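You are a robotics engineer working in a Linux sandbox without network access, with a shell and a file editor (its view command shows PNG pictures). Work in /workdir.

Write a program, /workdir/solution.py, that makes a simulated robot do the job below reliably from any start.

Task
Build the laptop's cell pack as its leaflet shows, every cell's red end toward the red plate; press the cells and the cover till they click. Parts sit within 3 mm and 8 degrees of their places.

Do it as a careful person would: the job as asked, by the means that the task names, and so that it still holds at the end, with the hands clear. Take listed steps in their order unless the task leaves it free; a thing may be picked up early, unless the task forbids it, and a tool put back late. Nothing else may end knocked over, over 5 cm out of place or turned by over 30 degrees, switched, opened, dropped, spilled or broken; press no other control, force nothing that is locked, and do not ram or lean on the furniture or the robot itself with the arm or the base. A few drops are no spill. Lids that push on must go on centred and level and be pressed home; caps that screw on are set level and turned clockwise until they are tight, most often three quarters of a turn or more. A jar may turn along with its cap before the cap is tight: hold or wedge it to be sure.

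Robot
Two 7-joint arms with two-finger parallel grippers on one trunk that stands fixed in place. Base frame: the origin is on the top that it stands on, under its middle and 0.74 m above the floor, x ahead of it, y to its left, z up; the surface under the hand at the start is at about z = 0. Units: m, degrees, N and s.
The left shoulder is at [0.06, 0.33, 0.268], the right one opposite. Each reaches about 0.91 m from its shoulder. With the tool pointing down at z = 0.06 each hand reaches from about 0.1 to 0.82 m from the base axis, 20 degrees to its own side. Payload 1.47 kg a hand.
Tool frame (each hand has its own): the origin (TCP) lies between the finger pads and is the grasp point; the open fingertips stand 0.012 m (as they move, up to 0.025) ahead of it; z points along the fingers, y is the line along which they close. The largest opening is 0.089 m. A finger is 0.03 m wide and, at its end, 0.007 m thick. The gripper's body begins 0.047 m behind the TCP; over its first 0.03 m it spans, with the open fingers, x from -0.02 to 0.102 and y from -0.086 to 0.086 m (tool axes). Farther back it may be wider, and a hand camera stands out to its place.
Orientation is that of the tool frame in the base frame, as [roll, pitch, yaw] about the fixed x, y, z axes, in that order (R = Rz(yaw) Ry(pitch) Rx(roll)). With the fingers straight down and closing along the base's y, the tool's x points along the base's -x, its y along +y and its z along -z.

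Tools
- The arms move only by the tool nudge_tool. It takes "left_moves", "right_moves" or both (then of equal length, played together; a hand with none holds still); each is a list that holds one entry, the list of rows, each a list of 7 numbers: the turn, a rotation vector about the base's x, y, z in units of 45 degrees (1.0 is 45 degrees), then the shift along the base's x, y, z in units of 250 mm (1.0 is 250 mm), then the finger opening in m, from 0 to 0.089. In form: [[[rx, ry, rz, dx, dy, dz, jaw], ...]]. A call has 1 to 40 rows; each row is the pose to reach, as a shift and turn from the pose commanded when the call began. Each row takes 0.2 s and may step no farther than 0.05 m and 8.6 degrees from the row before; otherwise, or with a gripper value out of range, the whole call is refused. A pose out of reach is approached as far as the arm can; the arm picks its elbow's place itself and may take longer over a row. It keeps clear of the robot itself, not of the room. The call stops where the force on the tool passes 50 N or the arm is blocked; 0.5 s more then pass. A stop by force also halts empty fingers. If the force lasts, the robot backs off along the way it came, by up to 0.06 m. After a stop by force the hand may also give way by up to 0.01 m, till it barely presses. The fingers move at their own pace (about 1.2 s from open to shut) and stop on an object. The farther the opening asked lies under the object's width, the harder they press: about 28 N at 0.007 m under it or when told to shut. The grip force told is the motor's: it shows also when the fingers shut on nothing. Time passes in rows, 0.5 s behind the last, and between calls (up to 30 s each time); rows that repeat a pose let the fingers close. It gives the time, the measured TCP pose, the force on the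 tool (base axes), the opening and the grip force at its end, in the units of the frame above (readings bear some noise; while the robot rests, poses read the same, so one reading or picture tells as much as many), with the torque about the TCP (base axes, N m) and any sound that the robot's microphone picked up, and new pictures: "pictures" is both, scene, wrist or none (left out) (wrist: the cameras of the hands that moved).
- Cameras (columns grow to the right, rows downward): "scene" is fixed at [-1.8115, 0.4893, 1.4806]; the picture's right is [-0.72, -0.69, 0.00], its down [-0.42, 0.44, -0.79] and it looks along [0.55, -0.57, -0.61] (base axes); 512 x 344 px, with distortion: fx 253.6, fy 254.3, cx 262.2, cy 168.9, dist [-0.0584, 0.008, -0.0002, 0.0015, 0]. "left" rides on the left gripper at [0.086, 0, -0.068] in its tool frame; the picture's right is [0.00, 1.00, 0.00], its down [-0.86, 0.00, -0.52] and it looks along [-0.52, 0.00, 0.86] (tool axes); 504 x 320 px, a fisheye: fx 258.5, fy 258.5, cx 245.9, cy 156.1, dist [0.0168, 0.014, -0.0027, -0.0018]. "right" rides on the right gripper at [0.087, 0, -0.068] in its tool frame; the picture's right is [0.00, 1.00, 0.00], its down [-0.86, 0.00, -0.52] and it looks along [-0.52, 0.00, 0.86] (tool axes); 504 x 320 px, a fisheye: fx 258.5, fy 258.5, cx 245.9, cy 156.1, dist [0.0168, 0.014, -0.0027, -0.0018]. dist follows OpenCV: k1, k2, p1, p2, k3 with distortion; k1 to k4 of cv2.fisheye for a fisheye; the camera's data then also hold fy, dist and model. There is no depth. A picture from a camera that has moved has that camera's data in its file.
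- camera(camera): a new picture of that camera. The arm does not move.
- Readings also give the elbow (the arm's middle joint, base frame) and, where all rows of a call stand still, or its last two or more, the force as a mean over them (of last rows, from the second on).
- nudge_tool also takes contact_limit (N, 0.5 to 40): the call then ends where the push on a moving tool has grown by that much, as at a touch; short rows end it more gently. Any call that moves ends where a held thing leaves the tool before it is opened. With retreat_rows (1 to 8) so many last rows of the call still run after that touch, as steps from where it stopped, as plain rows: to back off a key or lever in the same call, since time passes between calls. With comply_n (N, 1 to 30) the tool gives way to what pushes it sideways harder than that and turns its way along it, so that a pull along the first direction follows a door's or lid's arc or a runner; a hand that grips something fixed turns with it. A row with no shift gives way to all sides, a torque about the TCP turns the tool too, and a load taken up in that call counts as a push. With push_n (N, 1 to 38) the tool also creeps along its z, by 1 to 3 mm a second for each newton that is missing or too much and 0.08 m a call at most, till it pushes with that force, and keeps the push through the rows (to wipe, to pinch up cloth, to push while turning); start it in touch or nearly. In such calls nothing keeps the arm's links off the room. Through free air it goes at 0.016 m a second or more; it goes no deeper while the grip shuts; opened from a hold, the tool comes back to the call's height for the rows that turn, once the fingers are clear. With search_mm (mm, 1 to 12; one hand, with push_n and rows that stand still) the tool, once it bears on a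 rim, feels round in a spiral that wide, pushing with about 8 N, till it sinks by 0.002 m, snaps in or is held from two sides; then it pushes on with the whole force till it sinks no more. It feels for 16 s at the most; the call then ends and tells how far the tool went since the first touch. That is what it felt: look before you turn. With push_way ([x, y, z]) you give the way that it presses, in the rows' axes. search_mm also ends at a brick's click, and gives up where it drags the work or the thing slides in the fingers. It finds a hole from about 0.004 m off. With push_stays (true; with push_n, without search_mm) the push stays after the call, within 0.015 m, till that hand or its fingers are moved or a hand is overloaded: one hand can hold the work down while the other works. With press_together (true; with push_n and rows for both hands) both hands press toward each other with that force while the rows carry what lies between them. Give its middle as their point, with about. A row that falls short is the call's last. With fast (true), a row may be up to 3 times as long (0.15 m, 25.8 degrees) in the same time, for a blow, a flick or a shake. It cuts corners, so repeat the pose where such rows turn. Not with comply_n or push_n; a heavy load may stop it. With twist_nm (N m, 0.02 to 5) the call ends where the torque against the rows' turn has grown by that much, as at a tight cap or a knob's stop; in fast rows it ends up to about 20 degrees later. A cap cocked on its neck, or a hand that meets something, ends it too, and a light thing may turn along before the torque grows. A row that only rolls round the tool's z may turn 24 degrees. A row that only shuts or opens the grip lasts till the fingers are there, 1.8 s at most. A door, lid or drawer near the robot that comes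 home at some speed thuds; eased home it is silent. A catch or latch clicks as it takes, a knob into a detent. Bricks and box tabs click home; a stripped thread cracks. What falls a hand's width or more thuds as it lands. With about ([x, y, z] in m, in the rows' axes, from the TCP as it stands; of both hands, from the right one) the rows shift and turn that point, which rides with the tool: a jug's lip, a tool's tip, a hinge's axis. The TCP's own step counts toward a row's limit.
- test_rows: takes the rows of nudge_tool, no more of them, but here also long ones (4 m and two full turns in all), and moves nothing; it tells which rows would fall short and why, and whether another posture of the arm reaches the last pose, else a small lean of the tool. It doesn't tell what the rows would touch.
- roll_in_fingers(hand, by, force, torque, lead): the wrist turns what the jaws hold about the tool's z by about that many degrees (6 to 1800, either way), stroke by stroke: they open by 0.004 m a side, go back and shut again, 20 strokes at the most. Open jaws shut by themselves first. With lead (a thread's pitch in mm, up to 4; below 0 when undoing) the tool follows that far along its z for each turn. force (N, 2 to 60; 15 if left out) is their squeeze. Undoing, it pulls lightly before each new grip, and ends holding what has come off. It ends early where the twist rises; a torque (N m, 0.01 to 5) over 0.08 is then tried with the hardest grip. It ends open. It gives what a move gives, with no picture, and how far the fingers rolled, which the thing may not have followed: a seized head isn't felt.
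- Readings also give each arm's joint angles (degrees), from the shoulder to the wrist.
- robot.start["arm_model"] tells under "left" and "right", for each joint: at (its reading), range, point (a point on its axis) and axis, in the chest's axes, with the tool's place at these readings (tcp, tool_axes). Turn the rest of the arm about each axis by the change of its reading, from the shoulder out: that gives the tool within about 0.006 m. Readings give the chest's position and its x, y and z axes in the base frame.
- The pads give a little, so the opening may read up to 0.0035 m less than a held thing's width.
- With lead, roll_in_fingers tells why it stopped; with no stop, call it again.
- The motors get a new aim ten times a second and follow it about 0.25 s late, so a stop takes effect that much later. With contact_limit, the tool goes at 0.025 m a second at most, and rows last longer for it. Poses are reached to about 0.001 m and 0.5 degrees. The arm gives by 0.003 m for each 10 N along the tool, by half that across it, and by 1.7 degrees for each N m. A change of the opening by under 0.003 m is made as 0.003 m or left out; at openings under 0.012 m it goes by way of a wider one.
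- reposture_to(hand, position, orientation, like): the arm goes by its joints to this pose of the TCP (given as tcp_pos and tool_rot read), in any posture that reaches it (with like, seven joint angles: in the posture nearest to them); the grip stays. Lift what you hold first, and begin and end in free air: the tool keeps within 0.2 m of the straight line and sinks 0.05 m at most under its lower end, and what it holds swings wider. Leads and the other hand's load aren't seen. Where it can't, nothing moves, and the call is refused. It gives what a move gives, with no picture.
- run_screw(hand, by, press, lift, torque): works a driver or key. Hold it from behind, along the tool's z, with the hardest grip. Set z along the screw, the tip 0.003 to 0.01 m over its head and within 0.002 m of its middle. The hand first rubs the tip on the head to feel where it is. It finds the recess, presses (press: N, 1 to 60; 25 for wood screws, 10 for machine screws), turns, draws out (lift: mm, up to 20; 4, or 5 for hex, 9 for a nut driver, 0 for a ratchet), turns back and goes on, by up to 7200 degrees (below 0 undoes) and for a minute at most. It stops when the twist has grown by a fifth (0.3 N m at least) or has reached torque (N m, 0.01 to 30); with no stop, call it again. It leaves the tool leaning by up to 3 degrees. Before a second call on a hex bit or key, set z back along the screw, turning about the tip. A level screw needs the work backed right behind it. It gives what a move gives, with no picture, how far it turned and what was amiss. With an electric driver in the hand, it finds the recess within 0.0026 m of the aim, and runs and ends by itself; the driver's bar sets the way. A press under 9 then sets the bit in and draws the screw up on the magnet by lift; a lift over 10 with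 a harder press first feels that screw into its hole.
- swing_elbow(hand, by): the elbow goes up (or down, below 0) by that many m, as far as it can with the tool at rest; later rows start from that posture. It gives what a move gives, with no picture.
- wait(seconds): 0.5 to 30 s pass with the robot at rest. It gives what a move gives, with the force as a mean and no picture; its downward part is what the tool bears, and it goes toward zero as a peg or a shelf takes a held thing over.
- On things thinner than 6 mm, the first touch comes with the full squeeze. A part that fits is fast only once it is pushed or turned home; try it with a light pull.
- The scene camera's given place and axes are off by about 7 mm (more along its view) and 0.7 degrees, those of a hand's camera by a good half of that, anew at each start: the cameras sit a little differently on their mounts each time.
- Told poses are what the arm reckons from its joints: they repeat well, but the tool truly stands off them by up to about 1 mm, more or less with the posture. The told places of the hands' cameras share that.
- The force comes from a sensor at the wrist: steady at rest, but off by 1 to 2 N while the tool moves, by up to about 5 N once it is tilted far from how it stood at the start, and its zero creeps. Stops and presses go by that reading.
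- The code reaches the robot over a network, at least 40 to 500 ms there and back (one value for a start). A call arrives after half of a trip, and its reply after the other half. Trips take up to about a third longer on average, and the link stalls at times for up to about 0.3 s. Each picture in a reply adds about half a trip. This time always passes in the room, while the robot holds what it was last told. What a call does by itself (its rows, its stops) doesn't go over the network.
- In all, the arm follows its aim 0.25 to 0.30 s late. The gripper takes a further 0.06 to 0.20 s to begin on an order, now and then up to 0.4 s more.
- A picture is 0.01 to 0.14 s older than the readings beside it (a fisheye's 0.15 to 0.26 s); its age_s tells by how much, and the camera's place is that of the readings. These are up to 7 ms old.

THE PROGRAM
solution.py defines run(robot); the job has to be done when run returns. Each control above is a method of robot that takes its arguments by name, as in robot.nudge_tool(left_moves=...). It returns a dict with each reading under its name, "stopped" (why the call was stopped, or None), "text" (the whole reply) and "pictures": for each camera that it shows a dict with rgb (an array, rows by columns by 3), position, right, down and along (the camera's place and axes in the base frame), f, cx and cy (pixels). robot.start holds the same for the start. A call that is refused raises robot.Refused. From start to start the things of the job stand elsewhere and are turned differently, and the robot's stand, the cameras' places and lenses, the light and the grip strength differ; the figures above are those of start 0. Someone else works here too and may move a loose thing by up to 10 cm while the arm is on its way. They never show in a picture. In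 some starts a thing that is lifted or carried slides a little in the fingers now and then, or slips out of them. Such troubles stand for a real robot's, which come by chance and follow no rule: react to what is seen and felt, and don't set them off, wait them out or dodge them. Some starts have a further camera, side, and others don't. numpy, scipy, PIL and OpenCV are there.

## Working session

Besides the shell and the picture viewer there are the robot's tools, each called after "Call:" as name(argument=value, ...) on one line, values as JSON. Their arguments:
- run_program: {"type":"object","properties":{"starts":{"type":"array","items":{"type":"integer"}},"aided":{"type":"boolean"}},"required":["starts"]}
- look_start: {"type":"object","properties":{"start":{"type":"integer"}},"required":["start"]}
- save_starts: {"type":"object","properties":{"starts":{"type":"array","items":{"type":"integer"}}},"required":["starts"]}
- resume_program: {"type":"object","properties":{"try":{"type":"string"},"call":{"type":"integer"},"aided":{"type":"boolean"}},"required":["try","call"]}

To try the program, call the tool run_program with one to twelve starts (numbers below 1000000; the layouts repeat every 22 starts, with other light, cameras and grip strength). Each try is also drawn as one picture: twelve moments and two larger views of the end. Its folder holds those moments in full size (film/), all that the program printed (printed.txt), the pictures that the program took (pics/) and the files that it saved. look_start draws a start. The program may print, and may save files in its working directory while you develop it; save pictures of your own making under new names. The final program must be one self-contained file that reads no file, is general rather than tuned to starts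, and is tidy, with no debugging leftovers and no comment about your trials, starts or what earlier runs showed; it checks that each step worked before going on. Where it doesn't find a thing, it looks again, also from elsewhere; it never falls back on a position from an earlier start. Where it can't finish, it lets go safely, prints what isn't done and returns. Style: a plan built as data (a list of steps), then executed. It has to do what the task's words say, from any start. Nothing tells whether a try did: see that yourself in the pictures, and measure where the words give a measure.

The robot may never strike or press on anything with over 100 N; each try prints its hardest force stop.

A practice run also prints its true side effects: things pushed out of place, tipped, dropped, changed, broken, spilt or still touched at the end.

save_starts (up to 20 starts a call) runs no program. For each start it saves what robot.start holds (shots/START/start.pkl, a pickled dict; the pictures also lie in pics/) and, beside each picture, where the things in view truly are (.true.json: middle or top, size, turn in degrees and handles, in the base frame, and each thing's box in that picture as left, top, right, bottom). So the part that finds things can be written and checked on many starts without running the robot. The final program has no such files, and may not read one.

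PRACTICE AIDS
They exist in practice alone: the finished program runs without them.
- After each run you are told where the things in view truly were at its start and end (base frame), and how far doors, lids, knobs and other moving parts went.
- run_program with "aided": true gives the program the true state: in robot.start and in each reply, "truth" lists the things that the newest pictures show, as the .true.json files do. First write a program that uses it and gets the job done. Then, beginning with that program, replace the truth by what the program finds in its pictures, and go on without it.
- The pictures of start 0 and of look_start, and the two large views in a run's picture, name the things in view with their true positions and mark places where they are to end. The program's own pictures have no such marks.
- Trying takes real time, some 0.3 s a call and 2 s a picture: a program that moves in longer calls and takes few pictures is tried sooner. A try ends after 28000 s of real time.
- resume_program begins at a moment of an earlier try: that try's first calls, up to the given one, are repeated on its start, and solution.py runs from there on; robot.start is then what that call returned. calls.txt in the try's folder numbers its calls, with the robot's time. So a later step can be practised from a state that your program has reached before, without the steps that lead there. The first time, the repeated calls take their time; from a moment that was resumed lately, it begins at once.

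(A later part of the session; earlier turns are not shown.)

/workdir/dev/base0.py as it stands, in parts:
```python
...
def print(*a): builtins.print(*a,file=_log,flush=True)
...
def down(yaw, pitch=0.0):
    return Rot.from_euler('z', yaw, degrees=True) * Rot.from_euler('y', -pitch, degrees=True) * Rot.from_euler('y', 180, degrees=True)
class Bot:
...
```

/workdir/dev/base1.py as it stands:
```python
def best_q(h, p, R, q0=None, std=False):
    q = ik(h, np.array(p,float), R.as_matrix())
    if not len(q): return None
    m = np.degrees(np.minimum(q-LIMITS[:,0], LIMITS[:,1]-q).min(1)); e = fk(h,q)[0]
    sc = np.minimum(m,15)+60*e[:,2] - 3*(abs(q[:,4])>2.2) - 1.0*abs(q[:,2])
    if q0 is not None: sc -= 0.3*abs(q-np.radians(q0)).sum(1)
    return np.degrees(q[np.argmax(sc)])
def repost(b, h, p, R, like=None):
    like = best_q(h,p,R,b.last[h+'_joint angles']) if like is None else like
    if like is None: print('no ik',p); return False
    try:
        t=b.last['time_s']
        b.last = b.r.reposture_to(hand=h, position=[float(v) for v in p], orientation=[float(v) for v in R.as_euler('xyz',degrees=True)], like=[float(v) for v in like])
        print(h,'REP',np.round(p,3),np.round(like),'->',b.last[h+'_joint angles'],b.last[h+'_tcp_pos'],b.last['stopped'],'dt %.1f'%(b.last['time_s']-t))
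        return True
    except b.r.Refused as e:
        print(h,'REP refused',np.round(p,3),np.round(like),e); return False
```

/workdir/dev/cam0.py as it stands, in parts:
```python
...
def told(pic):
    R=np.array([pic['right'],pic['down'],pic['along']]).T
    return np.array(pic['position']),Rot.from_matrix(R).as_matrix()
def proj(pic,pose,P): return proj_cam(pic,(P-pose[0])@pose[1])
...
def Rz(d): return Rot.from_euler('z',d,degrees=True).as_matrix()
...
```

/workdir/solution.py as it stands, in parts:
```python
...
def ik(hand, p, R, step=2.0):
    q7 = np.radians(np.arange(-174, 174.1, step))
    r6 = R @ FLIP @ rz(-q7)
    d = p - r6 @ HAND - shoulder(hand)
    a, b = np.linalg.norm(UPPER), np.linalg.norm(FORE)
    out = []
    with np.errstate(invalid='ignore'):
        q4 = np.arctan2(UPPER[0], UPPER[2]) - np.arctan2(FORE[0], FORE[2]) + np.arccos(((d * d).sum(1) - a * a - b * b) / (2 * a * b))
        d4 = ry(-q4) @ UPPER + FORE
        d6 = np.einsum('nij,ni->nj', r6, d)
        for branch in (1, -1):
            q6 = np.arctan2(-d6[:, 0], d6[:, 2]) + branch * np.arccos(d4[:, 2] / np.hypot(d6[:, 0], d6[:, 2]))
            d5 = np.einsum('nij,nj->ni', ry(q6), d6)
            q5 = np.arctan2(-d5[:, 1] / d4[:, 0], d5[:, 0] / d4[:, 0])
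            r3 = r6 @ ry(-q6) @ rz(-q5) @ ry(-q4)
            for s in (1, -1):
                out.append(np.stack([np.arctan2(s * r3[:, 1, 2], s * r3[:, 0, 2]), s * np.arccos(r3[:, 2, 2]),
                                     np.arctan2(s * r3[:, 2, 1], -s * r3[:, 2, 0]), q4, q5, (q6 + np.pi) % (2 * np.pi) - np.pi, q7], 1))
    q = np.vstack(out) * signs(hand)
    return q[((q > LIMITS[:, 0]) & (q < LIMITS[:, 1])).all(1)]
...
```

View /workdir/tmp/m.png

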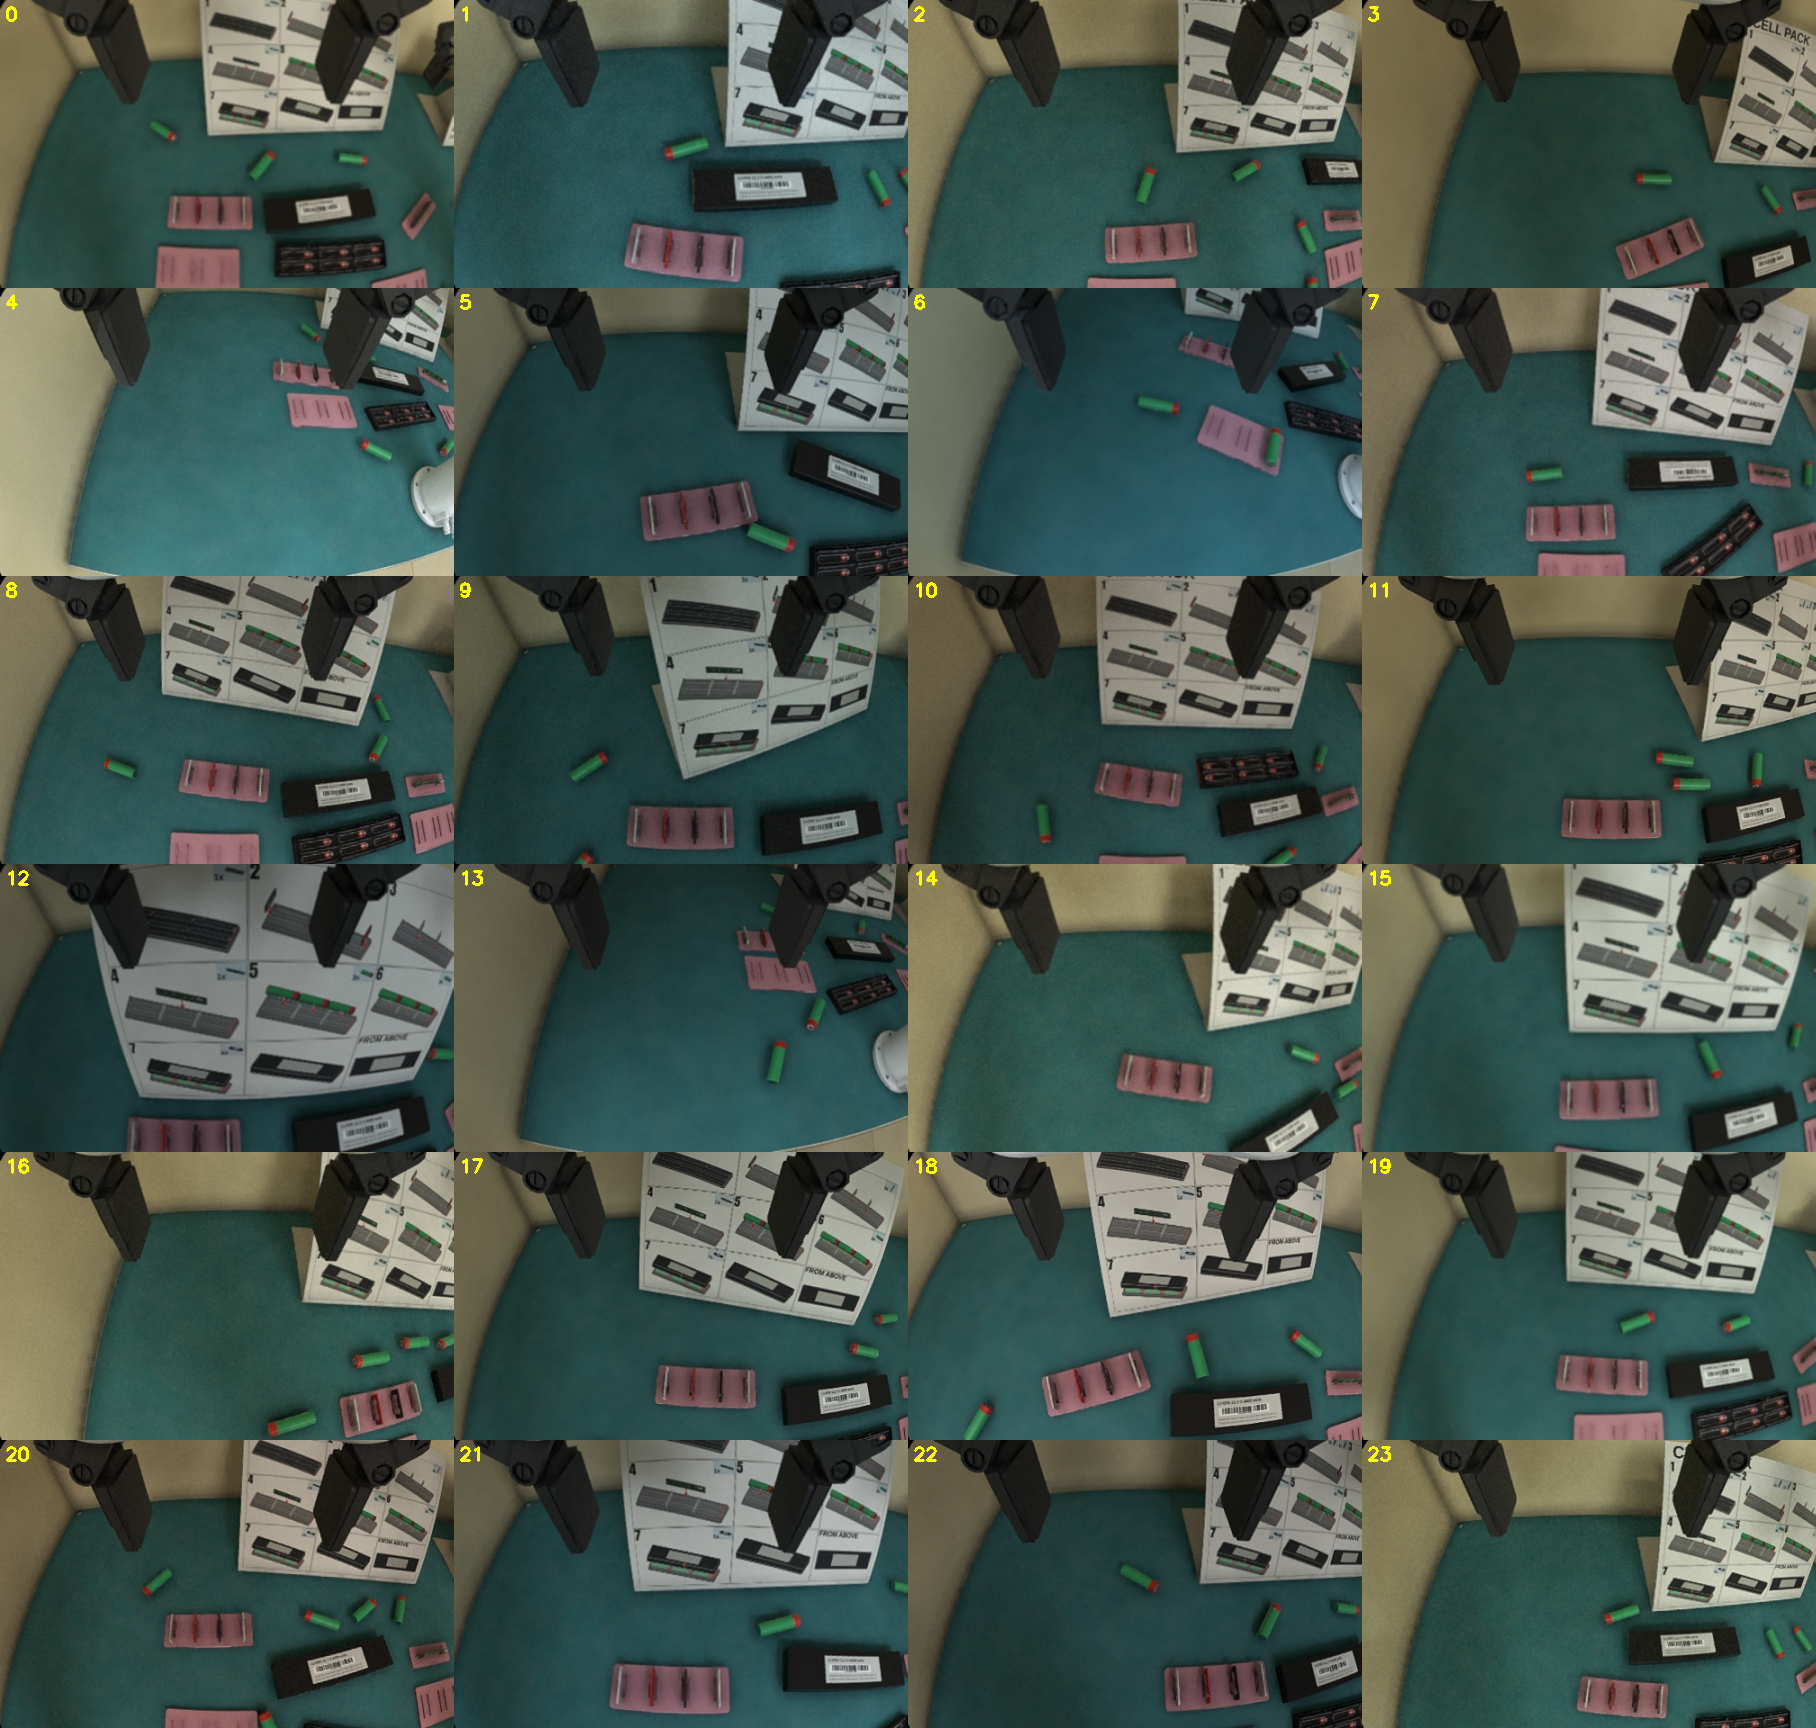

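```bash
cd /workdir && cat > tools/col0.py <<'E'
import sys; sys.path.insert(0,'dev')
from cam0 import *
out={}
for s in range(24):
    st=pickle.load(open(f'shots/{s}/start.pkl','rb')); T=pickle.load(open(f'tmp/truth{s}.pkl','rb'))
    for h in('left','right'):
        pic=st['pictures'][h]; im=cv2.GaussianBlur(pic['rgb'].astype(np.float32),(0,0),.8)
        r,g,b=im[...,0],im[...,1],im[...,2]
        m=(g>1.25*r)&(b>1.2*r)&(b>.75*g)&(g>25)
        tc=np.median(im[m],0)
        n=im/tc*[45,90,90]
        out.setdefault('table_raw',[]).append(tc); out.setdefault('frac',[]).append([m.mean()]*3)
        out.setdefault('table',[]).extend(n[m][::500])
        def add(k,P,f):
            u=proj(pic,told(pic),np.array(P)); x,y=int(u[0]),int(u[1])
            if 12<x<492 and 12<y<200:
                w=n[y-7:y+8,x-7:x+8].reshape(-1,3); out.setdefault(k,[]).append(w[np.argsort(f(w))[-12:]].mean(0))
        for t in T:
            c=np.array(t['centre']); R=Rz(t['yaw'])
            if 'lithium' in t['name']:
                add('green',c-R[:,0]*.005,lambda w:w[:,1]-w[:,2]); add('red',c+R[:,0]*.027,lambda w:w[:,0]/w[:,1])
            if 'cover' in t['name']:
                add('white',c+[0,0,.01],lambda w:w[:,1]); add('dark',c+R[:,0]*.08+[0,0,.01],lambda w:-abs(w[:,1]-np.median(w[:,1])))
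            if 'plate rack' in t['name']: add('pink',c,lambda w:w[:,0])
for k,v in out.items():
    v=np.array(v); print(k,len(v),np.percentile(v,[3,50,97],0).round(2).tolist()); l=np.log(v); print('     lr',np.percentile(l[:,0]-l[:,1],[3,20,50,80,97]),' lb',np.percentile(l[:,2]-l[:,1],[3,20,50,80,97]))
E
python3 tools/col0.py
```

```text
table_raw 48 [[29.09, 58.68, 56.42], [40.29, 75.18, 72.22], [48.09, 89.53, 89.4]]
     lr [-0.727 -0.662 -0.625 -0.593 -0.57 ]  lb [-0.12  -0.092 -0.033  0.003  0.034]
frac 48 [[0.33, 0.33, 0.33], [0.45, 0.45, 0.45], [0.61, 0.61, 0.61]]
     lr [0. 0. 0. 0. 0.]  lb [0. 0. 0. 0. 0.]
table 7087 [[27.27, 54.07, 50.65], [45.04, 90.12, 90.06], [56.78, 110.89, 113.75]]
     lr [-0.777 -0.732 -0.695 -0.657 -0.562]  lb [-0.078 -0.023  0.001  0.021  0.044]
green 104 [[45.42, 126.43, 75.26], [53.97, 146.17, 90.45], [63.63, 166.41, 108.6]]
     lr [-1.117 -1.037 -0.992 -0.951 -0.897]  lb [-0.527 -0.505 -0.476 -0.443 -0.411]
red 107 [[108.96, 38.75, 28.56], [145.81, 50.08, 41.88], [170.17, 68.74, 57.77]]
     lr [0.621 0.884 1.08  1.213 1.314]  lb [-0.307 -0.241 -0.202 -0.14  -0.1  ]
white 40 [[175.11, 190.11, 187.16], [198.23, 217.2, 215.15], [232.04, 242.61, 246.54]]
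     lr [-0.097 -0.085 -0.074 -0.065 -0.037]  lb [-0.026 -0.019 -0.008  0.002  0.022]
dark 36 [[24.92, 25.38, 22.5], [29.14, 30.44, 27.37], [34.23, 34.42, 32.47]]
     lr [-0.066 -0.056 -0.032 -0.014  0.002]  lb [-0.147 -0.117 -0.092 -0.064 -0.023]
pink 37 [[117.93, 89.53, 97.41], [140.31, 105.49, 113.82], [154.93, 116.52, 129.25]]
     lr [0.269 0.274 0.287 0.307 0.326]  lb [0.068 0.078 0.085 0.094 0.11 ]
```

```bash
mkdir -p /workdir/src && cd /workdir && df -h . | tail -1 && cat > src/a_geometry.py <<'E'
"""Builds the laptop's cell pack: contact plates, guard board, six cells, cover.

Poses are 4 x 4 matrices in the base frame; lengths are in m, angles in degrees, joint angles in radians.
"""
from dataclasses import dataclass, field
from itertools import product

import cv2
import numpy as np
from scipy.spatial import ConvexHull
from scipy.spatial.transform import Rotation

MM = 1e-3


class Trouble(Exception):
    """A step did not go as it should; it may be tried again."""


# ---------------------------------------------------------------- geometry

def pose(x=0.0, y=0.0, z=0.0, yaw=0.0, pitch=0.0, roll=0.0):
    matrix = np.eye(4)
    matrix[:3, :3] = turn_z(np.radians(yaw)) @ turn_y(np.radians(pitch)) @ turn_x(np.radians(roll))
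    matrix[:3, 3] = x, y, z
    return matrix


def turn_about(axis, angle):
    """Rotation matrices about the x, y or z axis (0, 1, 2) for any array of angles in radians."""
    i, j = (axis + 1) % 3, (axis + 2) % 3
    matrix = np.zeros(np.shape(angle) + (3, 3))
    matrix[..., axis, axis] = 1.0
    matrix[..., i, i] = matrix[..., j, j] = np.cos(angle)
    matrix[..., j, i] = np.sin(angle)
    matrix[..., i, j] = -matrix[..., j, i]
    return matrix


def turn_x(angle):
    return turn_about(0, angle)


def turn_y(angle):
    return turn_about(1, angle)


def turn_z(angle):
    return turn_about(2, angle)


def small_move(step):
    """The pose for three shifts in mm and a rotation vector in degrees."""
    matrix = np.eye(4)
    matrix[:3, :3] = cv2.Rodrigues(np.radians(np.asarray(step[3:], float)))[0]
    matrix[:3, 3] = np.asarray(step[:3]) * MM
    return matrix


def inverse(matrix):
    return np.linalg.inv(matrix)


def carried(matrix, points):
    return points @ matrix[:3, :3].T + matrix[:3, 3]


def raised(matrix, height):
    return pose(z=height) @ matrix


def heading(matrix):
    return np.degrees(np.arctan2(matrix[1, 0], matrix[0, 0]))


def difference(start, end):
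    """The shift and the rotation vector (radians), in base axes, that lead from one pose to another."""
    return end[:3, 3] - start[:3, 3], Rotation.from_matrix(end[:3, :3] @ start[:3, :3].T).as_rotvec()


def distance(first, second):
    return np.linalg.norm(first[:3, 3] - second[:3, 3])


def unit(vectors):
    return vectors / np.maximum(np.linalg.norm(vectors, axis=-1, keepdims=True), 1e-12)


def box(xs, ys, zs):
    """The corners of a box whose bounds are given in mm."""
    return np.array(list(product(xs, ys, zs)), float) * MM


DOWN = pose(pitch=180)

E
cat > src/b_arms.py <<'E'

# ---------------------------------------------------------------- the arms' model

SIDES = {'left': 1.0, 'right': -1.0}
UPPER_ARM = np.array([0.0525, 0.0, 0.293])
FOREARM = np.array([-0.0775, 0.0, 0.3425])
HAND = np.array([-0.076, 0.0, 0.2468])
FLANGE = np.diag([-1.0, -1.0, 1.0])
LIMITS = np.radians([[-175, 175], [-116, 118], [-175, 175], [-3, 181], [-175, 175], [-95, 178], [-175, 175]])
FULL_GAP = 0.089

# Balls that cover the right arm, mirrored for the left: link (0 to 4, 5 is the tool), middle, radius.
ARM_BALLS = np.array([
    (0, 0, 0.075, 0, 0.06), (0, 0, 0.075, 0.06, 0.055), (0, 0, 0.035, 0.12, 0.058), (0, 0, 0, 0.17, 0.05),
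    (1, 0, 0, 0.22, 0.05), (1, 0.02, -0.005, 0.27, 0.055), (1, 0.0525, 0, 0.3, 0.056),
    (2, 0, -0.075, -0.005, 0.06), (2, -0.045, -0.07, 0.045, 0.058), (2, -0.07, -0.035, 0.1, 0.055),
    (2, -0.0775, 0, 0.15, 0.046), (2, -0.0775, 0, 0.2, 0.044),
    (3, 0, -0.02, -0.095, 0.048), (3, 0, -0.05, -0.05, 0.04), (3, 0, -0.055, 0, 0.044),
    (4, 0, 0, 0, 0.052), (4, -0.04, 0, 0, 0.05), (4, -0.076, 0, -0.015, 0.046), (4, -0.076, 0, 0.045, 0.044),
    (5, 0, 0, -0.145, 0.042), (5, 0, 0.015, -0.11, 0.038), (5, 0, -0.015, -0.11, 0.038),
    (5, 0, 0.018, -0.075, 0.035), (5, 0, -0.018, -0.075, 0.035),
    (5, 0.088, 0, -0.082, 0.028), (5, 0.058, 0, -0.115, 0.026), (5, -0.04, 0, -0.1, 0.024)])
FIRST_FOREARM_BALL, FIRST_WRIST_BALL, FIRST_HAND_BALL = 7, 12, 19


def shoulder(side):
    return np.array([0.06, 0.33 * SIDES[side], 0.268])


def joint_signs(side):
    return np.where(np.arange(7) % 2, 1.0, -SIDES[side])


def fingertip(gap):
    """How far the fingertips stand ahead of the TCP."""
    return np.interp(gap, [0.02, 0.04, 0.06, 0.075, FULL_GAP], [0.0245, 0.0236, 0.0205, 0.0175, 0.0135])


def links(side, joints):
    """Origins and axes of the five outer links and of the tool, for any array of postures."""
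    q = np.moveaxis(joints * joint_signs(side), -1, 0)
    axes = [turn_z(q[0]) @ turn_y(q[1])]
    for k in range(2, 7):
        axes.append(axes[-1] @ (turn_y(q[k]) if k % 2 else turn_z(q[k])))
    axes[5] = axes[5] @ FLANGE
    elbow = shoulder(side) + axes[1] @ UPPER_ARM
    wrist = elbow + axes[2] @ FOREARM
    root = np.broadcast_to(shoulder(side), elbow.shape)
    return np.stack([root, root, elbow, wrist, wrist, wrist + axes[4] @ HAND], -2), np.stack(axes, -3)


def tool_pose(side, joints):
    origins, axes = links(side, joints)
    matrix = np.eye(4)
    matrix[:3, :3], matrix[:3, 3] = axes[5], origins[5]
    return matrix


def jacobian(side, joints):
    """The tool's motion for each joint's; its turns are weighted as at a lever of 0.25 m."""
    origins, axes = links(side, joints)
    upright = np.broadcast_to([0.0, 0.0, 1.0], origins[..., 0, :].shape)
    turns = np.stack([upright] + [axes[..., k, :, 1 + k % 2] for k in range(6)], -2) * joint_signs(side)[:, None]
    levers = origins[..., 5:, :] - origins[..., [0, 0, 1, 2, 3, 4, 5], :]
    return np.swapaxes(np.concatenate([np.cross(turns, levers), 0.25 * turns], -1), -1, -2)


def postures(side, tool):
    """All postures that put the tool at this pose, in small steps of the last joint."""
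    q7 = np.radians(np.arange(-174.0, 174.1, 2.0))
    wrist_axes = tool[:3, :3] @ FLANGE @ turn_z(-q7)
    reach = tool[:3, 3] - wrist_axes @ HAND - shoulder(side)
    upper, fore = np.linalg.norm(UPPER_ARM), np.linalg.norm(FOREARM)
    found = []
    with np.errstate(invalid='ignore', divide='ignore'):
        bend = np.arccos(((reach ** 2).sum(1) - upper ** 2 - fore ** 2) / (2 * upper * fore))
        q4 = np.arctan2(UPPER_ARM[0], UPPER_ARM[2]) - np.arctan2(FOREARM[0], FOREARM[2]) + bend
        in_forearm = turn_y(-q4) @ UPPER_ARM + FOREARM
        in_wrist = np.einsum('nij,ni->nj', wrist_axes, reach)
        spread = np.arccos(in_forearm[:, 2] / np.hypot(in_wrist[:, 0], in_wrist[:, 2]))
        for wrist_way, lean in product((1, -1), (1, -1)):
            q6 = (np.arctan2(-in_wrist[:, 0], in_wrist[:, 2]) + wrist_way * spread + np.pi) % (2 * np.pi) - np.pi
            between = np.einsum('nij,nj->ni', turn_y(q6), in_wrist) / in_forearm[:, :1]
            q5 = np.arctan2(-between[:, 1], between[:, 0])
            axes = wrist_axes @ turn_y(-q6) @ turn_z(-q5) @ turn_y(-q4)
            q1 = np.arctan2(lean * axes[:, 1, 2], lean * axes[:, 0, 2])
            q3 = np.arctan2(lean * axes[:, 2, 1], -lean * axes[:, 2, 0])
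            found.append(np.stack([q1, lean * np.arccos(axes[:, 2, 2]), q3, q4, q5, q6, q7], 1))
        joints = np.vstack(found) * joint_signs(side)
        return joints[limit_margin(joints) > 0]


def limit_margin(joints):
    return np.degrees(np.minimum(joints - LIMITS[:, 0], LIMITS[:, 1] - joints).min(-1))


def follow(side, joints, shift):
    """The postures that these pass through when the tool is shifted in a straight line with the least motion."""
    count = int(np.ceil(np.linalg.norm(shift) / 0.015)) or 1
    step = np.r_[shift, 0, 0, 0] / count
    way = [joints]
    for _ in range(count):
        halfway = way[-1] + 0.5 * np.linalg.pinv(jacobian(side, way[-1])) @ step
        way.append(way[-1] + np.linalg.pinv(jacobian(side, halfway)) @ step)
    return np.stack(way, -2)


def arm_balls(side, joints, gap=FULL_GAP, load=()):
    """Middles and radii of the balls that cover an arm, its fingers and its load (balls in the tool's frame)."""
    tip, knuckle = fingertip(gap), 0.033 + 0.39 * gap
    extra = [ball for way in (1, -1) for ball in ((0, way * knuckle, tip - 0.072, 0.022),
                                                  (0, way * (gap / 2 + 0.008), tip - 0.042, 0.018),
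                                                  (0, way * gap / 2, tip - 0.016, 0.016))]
    table = np.vstack([ARM_BALLS, np.insert(np.array(extra + list(load)), 0, 5, axis=1)])
    link = table[:, 0].astype(int)
    table[link < 5, 2] *= -SIDES[side]
    origins, axes = links(side, joints)
    return origins[..., link, :] + np.einsum('...bij,bj->...bi', axes[..., link, :, :], table[:, 1:4]), table[:, 4]


def ball_gaps(first, first_radii, second, second_radii):
    """For each of the first balls, the gap to the nearest of the second."""
    apart = np.linalg.norm(first[..., :, None, :] - second[..., None, :, :], axis=-1)
    return (apart - second_radii).min(-1) - first_radii


def post_gaps(middles, radii, post):
    x, y, top, radius = post
    return np.sqrt((middles[..., 0] - x) ** 2 + (middles[..., 1] - y) ** 2
                   + np.maximum(middles[..., 2] - top, 0) ** 2) - radius - radii


E
cat > tools/build.sh <<'E'
#!/bin/bash
# build.sh [dev]: joins src/*.py into lib.py (for tools) and solution.py
cd /workdir
cat src/*.py > dev/lib.py
if [ "$1" = dev ]; then cat dev/lib.py dev/hook.py $2 > solution.py; elif [ "$1" = final ]; then cp dev/lib.py solution.py; fi
E
chmod +x tools/build.sh; tools/build.sh
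cat > tools/k3.py <<'E'
import sys,re; sys.path.insert(0,'dev')
from lib import *
np.set_printoptions(precision=1,suppress=True,linewidth=170)
for f in ('runs/009_start17/log.txt','runs/010_start17/log.txt','runs/007_start19/log.txt','runs/005_start2/log.txt'):
    last={}
    try: L=open(f).readlines()
    except: continue
    for l in L:
        h=l.split()[0] if l.split() else ''
        if h not in SIDES: continue
        m=re.search(r"(?:J|->) \[([-0-9., ]+,[-0-9., ]+)\]",l)
        if not m: continue
        q=np.radians(eval(m.group(1)))
        if len(q)!=7: continue
        if h in last and ' REP' not in l:
            d,w=difference(tool_pose(h,last[h]),tool_pose(h,q))
            if np.linalg.norm(d)>.035:
                p=last[h].copy()
                for k in range(30): p+=np.linalg.pinv(jacobian(h,p))@np.r_[d,w*.25]/30
                print(h,d*1e3,round(np.degrees(np.linalg.norm(w))),np.degrees(q),np.degrees(q-p),round(np.linalg.norm(links(h,q)[0][2]-links(h,p)[0][2])*1e3))
        last[h]=q
E
python3 tools/k3.py | awk 'NR%2==0' | head -50
```

```text
/dev/vda        252G  1.7G   80G   3% /
left [ 1.3 -0.  39.8] 1 [  24.2   -3.9    1.9  144.9    0.6   38.8 -158.3] [-0.2  0.   0.2 -0.   0.  -0.  -0. ] 0
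left [ -0.4   0.7 -39.8] 0 [  53.    29.6   17.   107.5  -11.7   44.8 -105.5] [ 1.7 -0.3 -1.9  0.   1.4 -0.2 -0.9] 4
left [  0.    1.3 -59.7] 0 [  33.5    4.7   -1.9  143.1    0.3   31.9 -152.6] [-0.3  0.   0.3 -0.  -0.   0.   0. ] 0
left [-132.1  -98.3   -0.4] 2 [  43.6   -6.1   12.4  147.1    1.8   38.8 -127.6] [-0.3  0.2  0.3 -0.2  0.   0.  -0. ] 1
left [ 0.2  0.  42.3] 0 [  42.7   -3.1   13.2  148.1    1.3   34.8 -127. ] [-0.4  0.   0.4 -0.   0.   0.  -0. ] 0
left [-1.4  0.8 40.7] 1 [  31.6    2.4    4.7  137.3   -0.4   40.4 -147.8] [-0.3  0.   0.3 -0.  -0.   0.   0. ] 0
left [ -2.4  -0.3 -39.2] 1 [  51.3   19.1   14.3  123.4   -7.4   38.2 -111.2] [ 2.1 -0.2 -2.2  0.   1.2 -0.1 -0.8] 4
left [  0.   -0.9 -59.9] 1 [  39.6    0.3  -19.   148.6    0.    31.4 -163.8] [-0.3  0.   0.3 -0.   0.1  0.  -0. ] 0
left [-137.8 -246.4   -0. ] 3 [  55.8    4.     5.2  135.5   -0.6   40.3 -120.1] [-1.6  0.4  1.3 -0.6 -0.4  0.2 -0. ] 2
left [-0.4  1.  42.2] 1 [  54.6    6.5    6.5  136.4   -1.3   37.  -119.5] [-0.6  0.   0.5 -0.  -0.1  0.   0.1] 0
right [ 0.2  0.9 41.4] 1 [  2.6 -22.9   2.  162.6   1.2  40.1  99.7] [ 1.8  0.1 -1.9 -0.  -1.2 -0.   0.9] 4
right [-0.5  0.2 40.5] 0 [ 18.1 -10.6  30.  154.8   9.   34.5 131.8] [-0.5 -0.   0.5 -0.   0.1  0.  -0.1] 0
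right [105.7   0.8 -40.1] 1 [  1.6  10.1   7.8 131.7  -1.8  38.2  97.7] [-0.4 -0.1  0.4 -0.1 -0.1  0.1  0.1] 0
right [-1.2  1.2 68.8] 1 [  2.    7.6   7.4 131.1  -1.1  41.1  97.3] [ 0.3  0.  -0.3 -0.   0.   0.  -0. ] 0
right [ -0.1  -0.3 -39.8] 0 [ 37.9 -19.3   1.9 166.2   1.3  33.2 -49.6] [-0.  0.  0. -0.  0. -0. -0.] 0
right [123.9  -7.2  34.7] 166 [ 119.7  -80.8  -75.4  137.5  -72.9   92.8 -175.2] [ 61.6 -71.9 -43.6  -7.1 -66.2  49.9  47.3] 355
right [-31.4   0.1  39.3] 1 [ 123.9  -94.8  -71.7  137.   -79.9  106.1 -172.2] [-1.4  4.  -1.3  0.1  1.9 -3.8 -0.5] 20
right [ 0.1 -1.4 42.1] 0 [ 46.8 -10.8   1.8 156.5   0.4  34.1 -40. ] [-0.3  0.   0.3 -0.   0.1 -0.  -0.1] 0
right [  9.6  30.7 -84. ] 0 [ 65.1   6.2   5.  147.2  -1.4  26.5 161.1] [-1.1  0.   1.  -0.1 -0.3  0.1  0.2] 1
right [  -0.3   -0.9 -100. ] 1 [116.   17.3 -50.4 149.6 133.3 -12.8 111.2] [-0.3 -0.3  1.   0.4 -2.5 -0.3  3. ] 1
right [   0.6    0.7 -100.4] 1 [-40.9 -17.8  93.5 161.4 139.9  -2.8  92.7] [-113.2  -15.2  109.5  -16.2   75.4   19.   -75.7] 94
right [  -1.2    0.5 -101.6] 1 [  31.1   -1.8   -1.4  155.2    0.    26.7 -152.6] [ 0.   0.1 -0.  -0.1  0.  -0.  -0. ] 1
right [  0.9   0.1 -99.2] 0 [ -58.5   19.1   57.6  152.3 -154.   -21.  -118.5] [-0.2  0.2  0.7 -0.4 -2.  -0.4  2.5] 1
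right [  0.9  -0.1 -99.5] 0 [ 33.6  -7.9   5.5 165.3   1.9  22.6 125.3] [-1.1  0.2  1.2 -0.1  0.4 -0.  -0.3] 1
right [   0.1   -0.2 -100.5] 1 [ 165.   -11.3 -109.6  151.3  156.1  -27.1 -105.1] [ 57.4 -21.5 -41.8   0.5 -44.5  -0.9  54.9] 81
right [   0.9    0.4 -100.3] 0 [ 34.5  -5.8  -4.5 160.3  14.8  48.9  16.2] [-0.5  0.2  0.6 -0.1  0.2  0.  -0.1] 1
```

```bash
cd /workdir && cat > dev/exp5.py <<'E'
def run(robot):
    b=Bot(robot); h='right'; rng=np.random.default_rng(0)
    p0=np.array([.35,-.15,.10]); R=down(60)
    repost(b,h,p0,R)
    cmd=p0.copy(); data=[]
    def go(tag,ps,hold=0,**kw):
        nonlocal cmd
        rows=[[0,0,0,*[float(v) for v in (p-cmd)/.25],.089] for p in ps]; rows+=rows[-1:]*hold
        r=robot.nudge_tool(right_moves=[rows],**kw); cmd=np.array(ps[-1],float)
        e=(np.array(r['right_tcp_pos'])-cmd)*1e3; w=(Rot.from_euler('xyz',r['right_tool_rot'],degrees=True)*R.inv()).as_rotvec(degrees=True)
        print(tag,np.round((cmd-p0)*1e3,1),'err',np.round(e,1),np.round(w,2),r['right_joint angles'],list(r['pictures']) if 'pictures' in r else '')
    go('zero',[cmd],pictures='wrist')
    for k in range(4):
        go('up',[p0+[0,0,.04]]); go('down',[p0])
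    for k in range(6):
        d=rng.normal(0,.012,3); go('away',[p0+d]); go('back',[p0])
    for k in range(8): go('slow',[cmd-[0,0,.001*j] for j in (1,2,3)])
    for k in range(12): go('x.25',[cmd+[.00025,0,0]])
    for k in range(12): go('y.25',[cmd+[0,.00025,0]])
    for k in range(4): go('hold',[cmd],hold=5)
    t=cmd.copy()
    for k in range(8):
        d=rng.normal(0,.003,3); go('wig',[t+d,t+d,t])
    for k in range(4): go('lim',[cmd-[0,0,.002*j] for j in (1,2,3)],contact_limit=3)
E
cat dev/base0.py dev/kin0.py dev/base1.py dev/exp5.py > solution.py
```

```text
(no output)
```

Call:
run_program(starts=[17])

```text
start 17: the program ran to its end; ended at 84 s after 70 calls; force stops 0; side effects: none; picture: runs/013_start17/film.png
truly, at the start (base frame, m): lower battery shell middle [0.269, -0.082, 0.006], turned -92.0 degrees; black contact plate middle [0.402, 0.12, 0.014], turned -94.0 degrees; white contact plate middle [0.408, 0.2, 0.014], turned -94.0 degrees; white contact plate middle [0.4, 0.08, 0.014], turned -94.0 degrees; red contact plate middle [0.405, 0.16, 0.014], turned -94.0 degrees; green guard board middle [0.351, -0.308, 0.014], turned -96.0 degrees; green lithium cell middle [0.225, 0.291, 0.009], turned 100.0 degrees; green lithium cell middle [0.281, 0.311, 0.009], turned 120.0 degrees; green lithium cell middle [0.154, 0.094, 0.013], turned 172.0 degrees; green lithium cell middle [0.442, -0.16, 0.009], turned 74.0 degrees; green lithium cell middle [0.162, -0.015, 0.009], turned 48.0 degrees; green lithium cell middle [0.506, -0.256, 0.009], turned 93.0 degrees; battery cover middle [0.363, -0.086, 0.01], turned -91.0 degrees; pink plate rack middle [0.404, 0.14, 0.006], turned -94.0 degrees; battery leaflet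 middle [0.632, 0.032, 0.133], turned -101.0 degrees; pink board rack middle [0.351, -0.308, 0.006], turned -96.0 degrees
truly, at the end (base frame, m): lower battery shell middle [0.269, -0.082, 0.006], turned -92.0 degrees; black contact plate middle [0.402, 0.12, 0.014], turned -94.0 degrees; white contact plate middle [0.408, 0.2, 0.014], turned -94.0 degrees; white contact plate middle [0.4, 0.08, 0.014], turned -94.0 degrees; red contact plate middle [0.405, 0.16, 0.014], turned -94.0 degrees; green guard board middle [0.351, -0.308, 0.014], turned -96.0 degrees; green lithium cell middle [0.225, 0.291, 0.009], turned 100.0 degrees; green lithium cell middle [0.281, 0.311, 0.009], turned 120.0 degrees; green lithium cell middle [0.154, 0.094, 0.013], turned 172.0 degrees; green lithium cell middle [0.442, -0.16, 0.009], turned 74.0 degrees; green lithium cell middle [0.162, -0.015, 0.009], turned 48.0 degrees; green lithium cell middle [0.506, -0.256, 0.009], turned 93.0 degrees; battery cover middle [0.363, -0.086, 0.01], turned -91.0 degrees; pink board rack middle [0.351, -0.308, 0.006], turned -96.0 degrees; pink cell rest middle [0.258, -0.29, 0.004], turned -90.0 degrees; pink plate rack middle [0.404, 0.14, 0.006], turned -94.0 degrees
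```

```bash
cd /workdir && cat runs/013_start17/log.txt | sed 's/  */ /g'
```

```text
right REP [ 0.35 -0.15 0.1 ] [ 32. -12. -1. 153. -0. 39. 152.] -> [32.0, -12.1, -0.2, 153.4, -0.2, 38.5, 151.8] [0.3502, -0.1502, 0.1001] None dt 6.5
zero [0. 0. 0.] err [ 0.2 -0.1 0.2] [ 0.07 -0.27 0.3 ] [32.0, -12.1, -0.2, 153.4, -0.2, 38.5, 151.7] ['right']
up [ 0. 0. 40.] err [-0.6 -0.7 -0.3] [ 0.07 -0.27 0.3 ] [31.6, -17.9, 0.2, 150.9, 0.0, 46.7, 151.6] []
down [0. 0. 0.] err [-0.5 0.2 -0.1] [ 0.04 -0.14 0.3 ] [31.3, -12.1, 0.7, 153.4, 0.1, 38.6, 151.6] []
up [ 0. 0. 40.] err [ 0.5 0. -0.1] [ 0.16 -0.32 0.3 ] [30.9, -17.8, 1.0, 150.8, 0.3, 46.6, 151.3] []
down [0. 0. 0.] err [-0.5 0.1 -0.1] [ 0.04 -0.14 0.2 ] [30.4, -12.1, 1.6, 153.4, 0.4, 38.6, 151.4] []
up [ 0. 0. 40.] err [-0.1 0. -0.1] [ 0.16 -0.32 0.2 ] [30.1, -17.9, 1.8, 150.8, 0.7, 46.8, 151.1] []
down [0. 0. 0.] err [ 0.3 -0.1 -0.2] [ 0.04 -0.14 0.2 ] [29.6, -12.0, 2.3, 153.3, 0.7, 38.6, 151.0] []
up [ 0. 0. 40.] err [0.2 0.1 0.6] [ 0.11 -0.41 0.3 ] [29.3, -17.9, 2.6, 150.8, 1.0, 46.7, 150.8] []
down [0. 0. 0.] err [0.2 0.2 0.7] [ 0.04 -0.14 0.3 ] [28.9, -12.1, 3.1, 153.3, 0.9, 38.7, 150.9] []
away [ 1.5 -1.6 7.7] err [-0.6 -0.4 0. ] [ 0.07 -0.27 0.2 ] [28.6, -13.4, 2.9, 153.1, 1.0, 40.1, 150.5] []
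back [0. 0. 0.] err [ 0.1 -0.5 -0.6] [-0.01 -0.22 0.3 ] [28.7, -12.1, 3.2, 153.5, 1.0, 38.4, 150.8] []
away [ 1.3 -6.4 4.3] err [ 0.3 -0.2 0.8] [ 0.07 -0.27 0.2 ] [28.2, -13.4, 2.6, 153.6, 0.9, 39.4, 149.9] []
back [0. 0. 0.] err [-0.4 -0.1 -0.5] [-0.05 -0.09 -0.2 ] [28.5, -12.1, 3.4, 153.4, 1.0, 38.6, 151.3] []
away [15.6 11.4 -8.4] err [ 0.5 0.4 -0.5] [-0.05 -0.09 -0.2 ] [28.3, -6.8, 3.8, 149.9, 0.6, 36.9, 151.8] []
back [0. 0. 0.] err [-0.4 0. -0.8] [-0.01 -0.22 -0.1 ] [28.3, -12.1, 3.7, 153.5, 1.1, 38.4, 151.2] []
away [-15.2 -7.5 0.5] err [-0.2 -0.4 -0.3] [-0.01 -0.22 -0.1 ] [31.9, -15.6, 0.3, 156.6, -0.1, 38.8, 152.3] []
back [0. 0. 0.] err [ 0.2 -0.2 0.1] [-0.05 -0.09 -0.2 ] [31.6, -12.0, 0.3, 153.3, 0.0, 38.7, 152.0] []
away [-27.9 -2.6 -15. ] err [ 0.2 0.2 -0.3] [-0.01 -0.22 -0.1 ] [32.4, -14.5, 1.9, 158.9, 0.6, 35.4, 153.9] []
back [0. 0. 0.] err [-0.5 -0.5 -0.4] [-0. -0. -0.2] [31.0, -12.1, 0.8, 153.4, 0.2, 38.7, 151.8] []
away [-8.8 -6.5 -3.8] err [-0.2 -0.1 -0.7] [ 0.04 -0.14 -0.1 ] [30.9, -13.6, 0.8, 155.7, 0.2, 37.7, 151.7] []
back [0. 0. 0.] err [ 0.5 0.5 -0.1] [-0.05 -0.09 -0.1 ] [30.9, -11.8, 1.1, 153.2, 0.2, 38.6, 151.9] []
slow [ 0. 0. -3.] err [-0.2 0.3 -0.5] [-0.05 -0.09 -0.1 ] [30.9, -11.4, 1.1, 153.5, 0.2, 37.9, 151.9] []
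slow [ 0. 0. -6.] err [-0.2 0.3 0.2] [-0.05 -0.09 -0.1 ] [30.8, -11.1, 1.1, 153.6, 0.2, 37.4, 151.9] []
slow [ 0. 0. -9.] err [-0.4 0.3 -0.7] [-0.05 -0.09 -0.1 ] [30.8, -10.5, 1.2, 153.8, 0.2, 36.6, 151.9] []
slow [ 0. 0. -12.] err [0. 0.6 0.4] [-0.05 -0.09 -0.1 ] [30.8, -10.1, 1.2, 153.9, 0.2, 36.1, 151.9] []
slow [ 0. 0. -15.] err [-0.2 0.2 -0.1] [-0.05 -0.09 -0.2 ] [30.7, -9.5, 1.2, 154.1, 0.2, 35.4, 151.9] []
slow [ 0. 0. -18.] err [ 0.1 -0.8 -0.7] [-0.05 -0.09 -0.2 ] [30.6, -9.0, 1.2, 154.3, 0.2, 34.7, 151.8] []
slow [ 0. 0. -21.] err [ 0.3 -0.2 0.2] [-0.05 -0.09 -0.2 ] [30.6, -8.5, 1.2, 154.3, 0.2, 34.1, 151.8] []
slow [ 0. 0. -24.] err [ 0.1 0. -0.2] [-0.05 -0.09 -0.1 ] [30.6, -7.9, 1.3, 154.4, 0.2, 33.4, 151.9] []
x.25 [ 0.2 0. -24. ] err [-0. 0.1 0. ] [-0.05 -0.09 -0.1 ] [30.6, -7.9, 1.3, 154.4, 0.2, 33.4, 151.9] []
x.25 [ 0.5 0. -24. ] err [-0.3 0. 0. ] [-0.05 -0.09 -0.1 ] [30.6, -7.9, 1.3, 154.4, 0.2, 33.4, 151.9] []
x.25 [ 0.7 0. -24. ] err [-0.5 0.1 0. ] [-0.05 -0.09 -0.1 ] [30.6, -7.9, 1.3, 154.4, 0.2, 33.4, 151.9] []
x.25 [ 1. 0. -24.] err [-0.8 0.1 0. ] [-0.05 -0.09 -0.1 ] [30.6, -7.9, 1.3, 154.4, 0.2, 33.4, 151.9] []
x.25 [ 1.2 0. -24. ] err [-1. 0.1 0. ] [-0.05 -0.09 -0.1 ] [30.6, -7.9, 1.3, 154.4, 0.2, 33.4, 151.9] []
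x.25 [ 1.5 0. -24. ] err [-0.2 -0.1 -0.2] [-0.05 -0.09 -0.2 ] [30.5, -7.8, 1.2, 154.2, 0.2, 33.4, 151.8] []
x.25 [ 1.7 0. -24. ] err [-0.4 -0.1 -0.2] [-0.05 -0.09 -0.1 ] [30.6, -7.8, 1.2, 154.3, 0.2, 33.4, 151.8] []
x.25 [ 2. 0. -24.] err [-0.7 -0.1 -0.2] [-0.05 -0.09 -0.1 ] [30.6, -7.8, 1.2, 154.3, 0.2, 33.4, 151.8] []
x.25 [ 2.2 0. -24. ] err [-0.9 -0.1 -0.2] [-0.05 -0.09 -0.1 ] [30.5, -7.8, 1.2, 154.3, 0.2, 33.4, 151.8] []
x.25 [ 2.5 0. -24. ] err [-1.2 -0.1 -0.2] [-0.05 -0.09 -0.1 ] [30.5, -7.8, 1.2, 154.3, 0.2, 33.4, 151.8] []
x.25 [ 2.7 0. -24. ] err [-0.3 0. 0. ] [-0.05 -0.09 -0.2 ] [30.5, -7.6, 1.2, 154.1, 0.1, 33.4, 151.7] []
x.25 [ 3. 0. -24.] err [-0.6 0. 0.1] [-0.05 -0.09 -0.1 ] [30.5, -7.6, 1.2, 154.1, 0.1, 33.4, 151.7] []
y.25 [ 3. 0.3 -24. ] err [-0.6 -0.3 0.1] [-0.05 -0.09 -0.1 ] [30.5, -7.6, 1.2, 154.1, 0.1, 33.4, 151.7] []
y.25 [ 3. 0.5 -24. ] err [-0.6 -0.5 0.1] [-0.05 -0.09 -0.1 ] [30.5, -7.6, 1.2, 154.1, 0.1, 33.4, 151.7] []
y.25 [ 3. 0.8 -24. ] err [-0.5 0.5 -0.2] [-0.05 -0.09 -0.1 ] [30.6, -7.5, 1.3, 154.0, 0.2, 33.4, 151.9] []
y.25 [ 3. 1. -24.] err [-0.5 0.2 -0.2] [-0.05 -0.09 -0.1 ] [30.6, -7.5, 1.3, 154.0, 0.2, 33.4, 151.9] []
y.25 [ 3. 1.3 -24. ] err [-0.5 -0. -0.2] [-0.05 -0.09 -0.1 ] [30.6, -7.5, 1.3, 154.0, 0.2, 33.4, 151.9] []
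y.25 [ 3. 1.5 -24. ] err [-0.8 0.7 -0.1] [-0.05 -0.09 -0.1 ] [30.6, -7.4, 1.4, 153.9, 0.2, 33.4, 152.0] []
y.25 [ 3. 1.8 -24. ] err [-0.7 0.3 -0.1] [-0.05 -0.09 -0.1 ] [30.6, -7.4, 1.4, 153.9, 0.2, 33.4, 152.0] []
y.25 [ 3. 2. -24.] err [-0.7 0.1 -0.1] [-0.05 -0.09 -0.1 ] [30.6, -7.4, 1.4, 153.9, 0.2, 33.4, 152.0] []
y.25 [ 3. 2.3 -24. ] err [-0.7 -0.2 -0.1] [-0.05 -0.09 -0.1 ] [30.6, -7.4, 1.4, 153.9, 0.2, 33.4, 152.0] []
y.25 [ 3. 2.5 -24. ] err [-1. 0.6 -0.3] [-0.05 -0.09 -0.1 ] [30.7, -7.3, 1.5, 153.8, 0.2, 33.4, 152.1] []
y.25 [ 3. 2.8 -24. ] err [-1. 0.3 -0.4] [-0.05 -0.09 -0.1 ] [30.7, -7.3, 1.5, 153.8, 0.2, 33.4, 152.1] []
y.25 [ 3. 3. -24.] err [-1. 0. -0.4] [-0.05 -0.09 -0.1 ] [30.7, -7.3, 1.5, 153.8, 0.2, 33.4, 152.1] []
hold [ 3. 3. -24.] err [-1. 0. -0.4] [-0.05 -0.09 -0.1 ] [30.7, -7.3, 1.5, 153.8, 0.2, 33.4, 152.1] []
hold [ 3. 3. -24.] err [-1. 0. -0.4] [-0.05 -0.09 -0.1 ] [30.7, -7.3, 1.5, 153.8, 0.2, 33.4, 152.1] []
hold [ 3. 3. -24.] err [-1. 0. -0.4] [-0.05 -0.09 -0.1 ] [30.7, -7.3, 1.5, 153.8, 0.2, 33.4, 152.1] []
hold [ 3. 3. -24.] err [-1. 0. -0.4] [-0.05 -0.09 -0.1 ] [30.7, -7.3, 1.5, 153.8, 0.2, 33.4, 152.1] []
wig [ 3. 3. -24.] err [-0.6 0.5 -0.5] [-0.05 -0.09 -0.2 ] [30.6, -7.2, 1.5, 153.7, 0.2, 33.4, 152.2] []
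wig [ 3. 3. -24.] err [-0.7 0.2 -0.3] [-0.05 -0.09 -0.1 ] [30.6, -7.3, 1.6, 153.7, 0.2, 33.4, 152.1] []
wig [ 3. 3. -24.] err [-1.1 0.2 -0.7] [-0.05 -0.09 -0.1 ] [30.5, -7.3, 1.7, 153.8, 0.2, 33.4, 152.1] []
wig [ 3. 3. -24.] err [-0.8 0.4 -0.4] [-0.05 -0.09 -0.1 ] [30.5, -7.2, 1.7, 153.8, 0.2, 33.4, 152.1] []
wig [ 3. 3. -24.] err [-1. 0.2 -0.6] [-0.05 -0.09 -0.2 ] [30.5, -7.3, 1.7, 153.8, 0.3, 33.4, 152.1] []
wig [ 3. 3. -24.] err [-1.1 0. -0.5] [-0.05 -0.09 -0.1 ] [30.4, -7.3, 1.8, 153.8, 0.3, 33.4, 152.1] []
wig [ 3. 3. -24.] err [-0.8 0.2 -0.2] [-0.05 -0.09 -0.2 ] [30.4, -7.3, 1.8, 153.7, 0.3, 33.5, 152.1] []
wig [ 3. 3. -24.] err [-0.7 0.6 -0.6] [-0.05 -0.09 -0.1 ] [30.3, -7.1, 1.9, 153.7, 0.3, 33.4, 152.1] []
lim [ 3. 3. -30.] err [-1.2 1. -0.1] [-0.05 -0.09 -0.1 ] [30.3, -6.2, 2.0, 154.0, 0.2, 32.2, 152.2] []
lim [ 3. 3. -36.] err [-0.5 0.5 -0.2] [-0.05 -0.09 -0.1 ] [30.2, -5.0, 2.0, 154.1, 0.2, 30.8, 152.2] []
lim [ 3. 3. -42.] err [-0.5 0.8 0.2] [-0.05 -0.09 -0.1 ] [30.1, -4.0, 2.0, 154.3, 0.1, 29.7, 152.2] []
lim [ 3. 3. -48.] err [-1.1 0.5 0.1] [-0.05 -0.09 -0.1 ] [30.1, -2.9, 2.1, 154.5, 0.0, 28.3, 152.3] []
```

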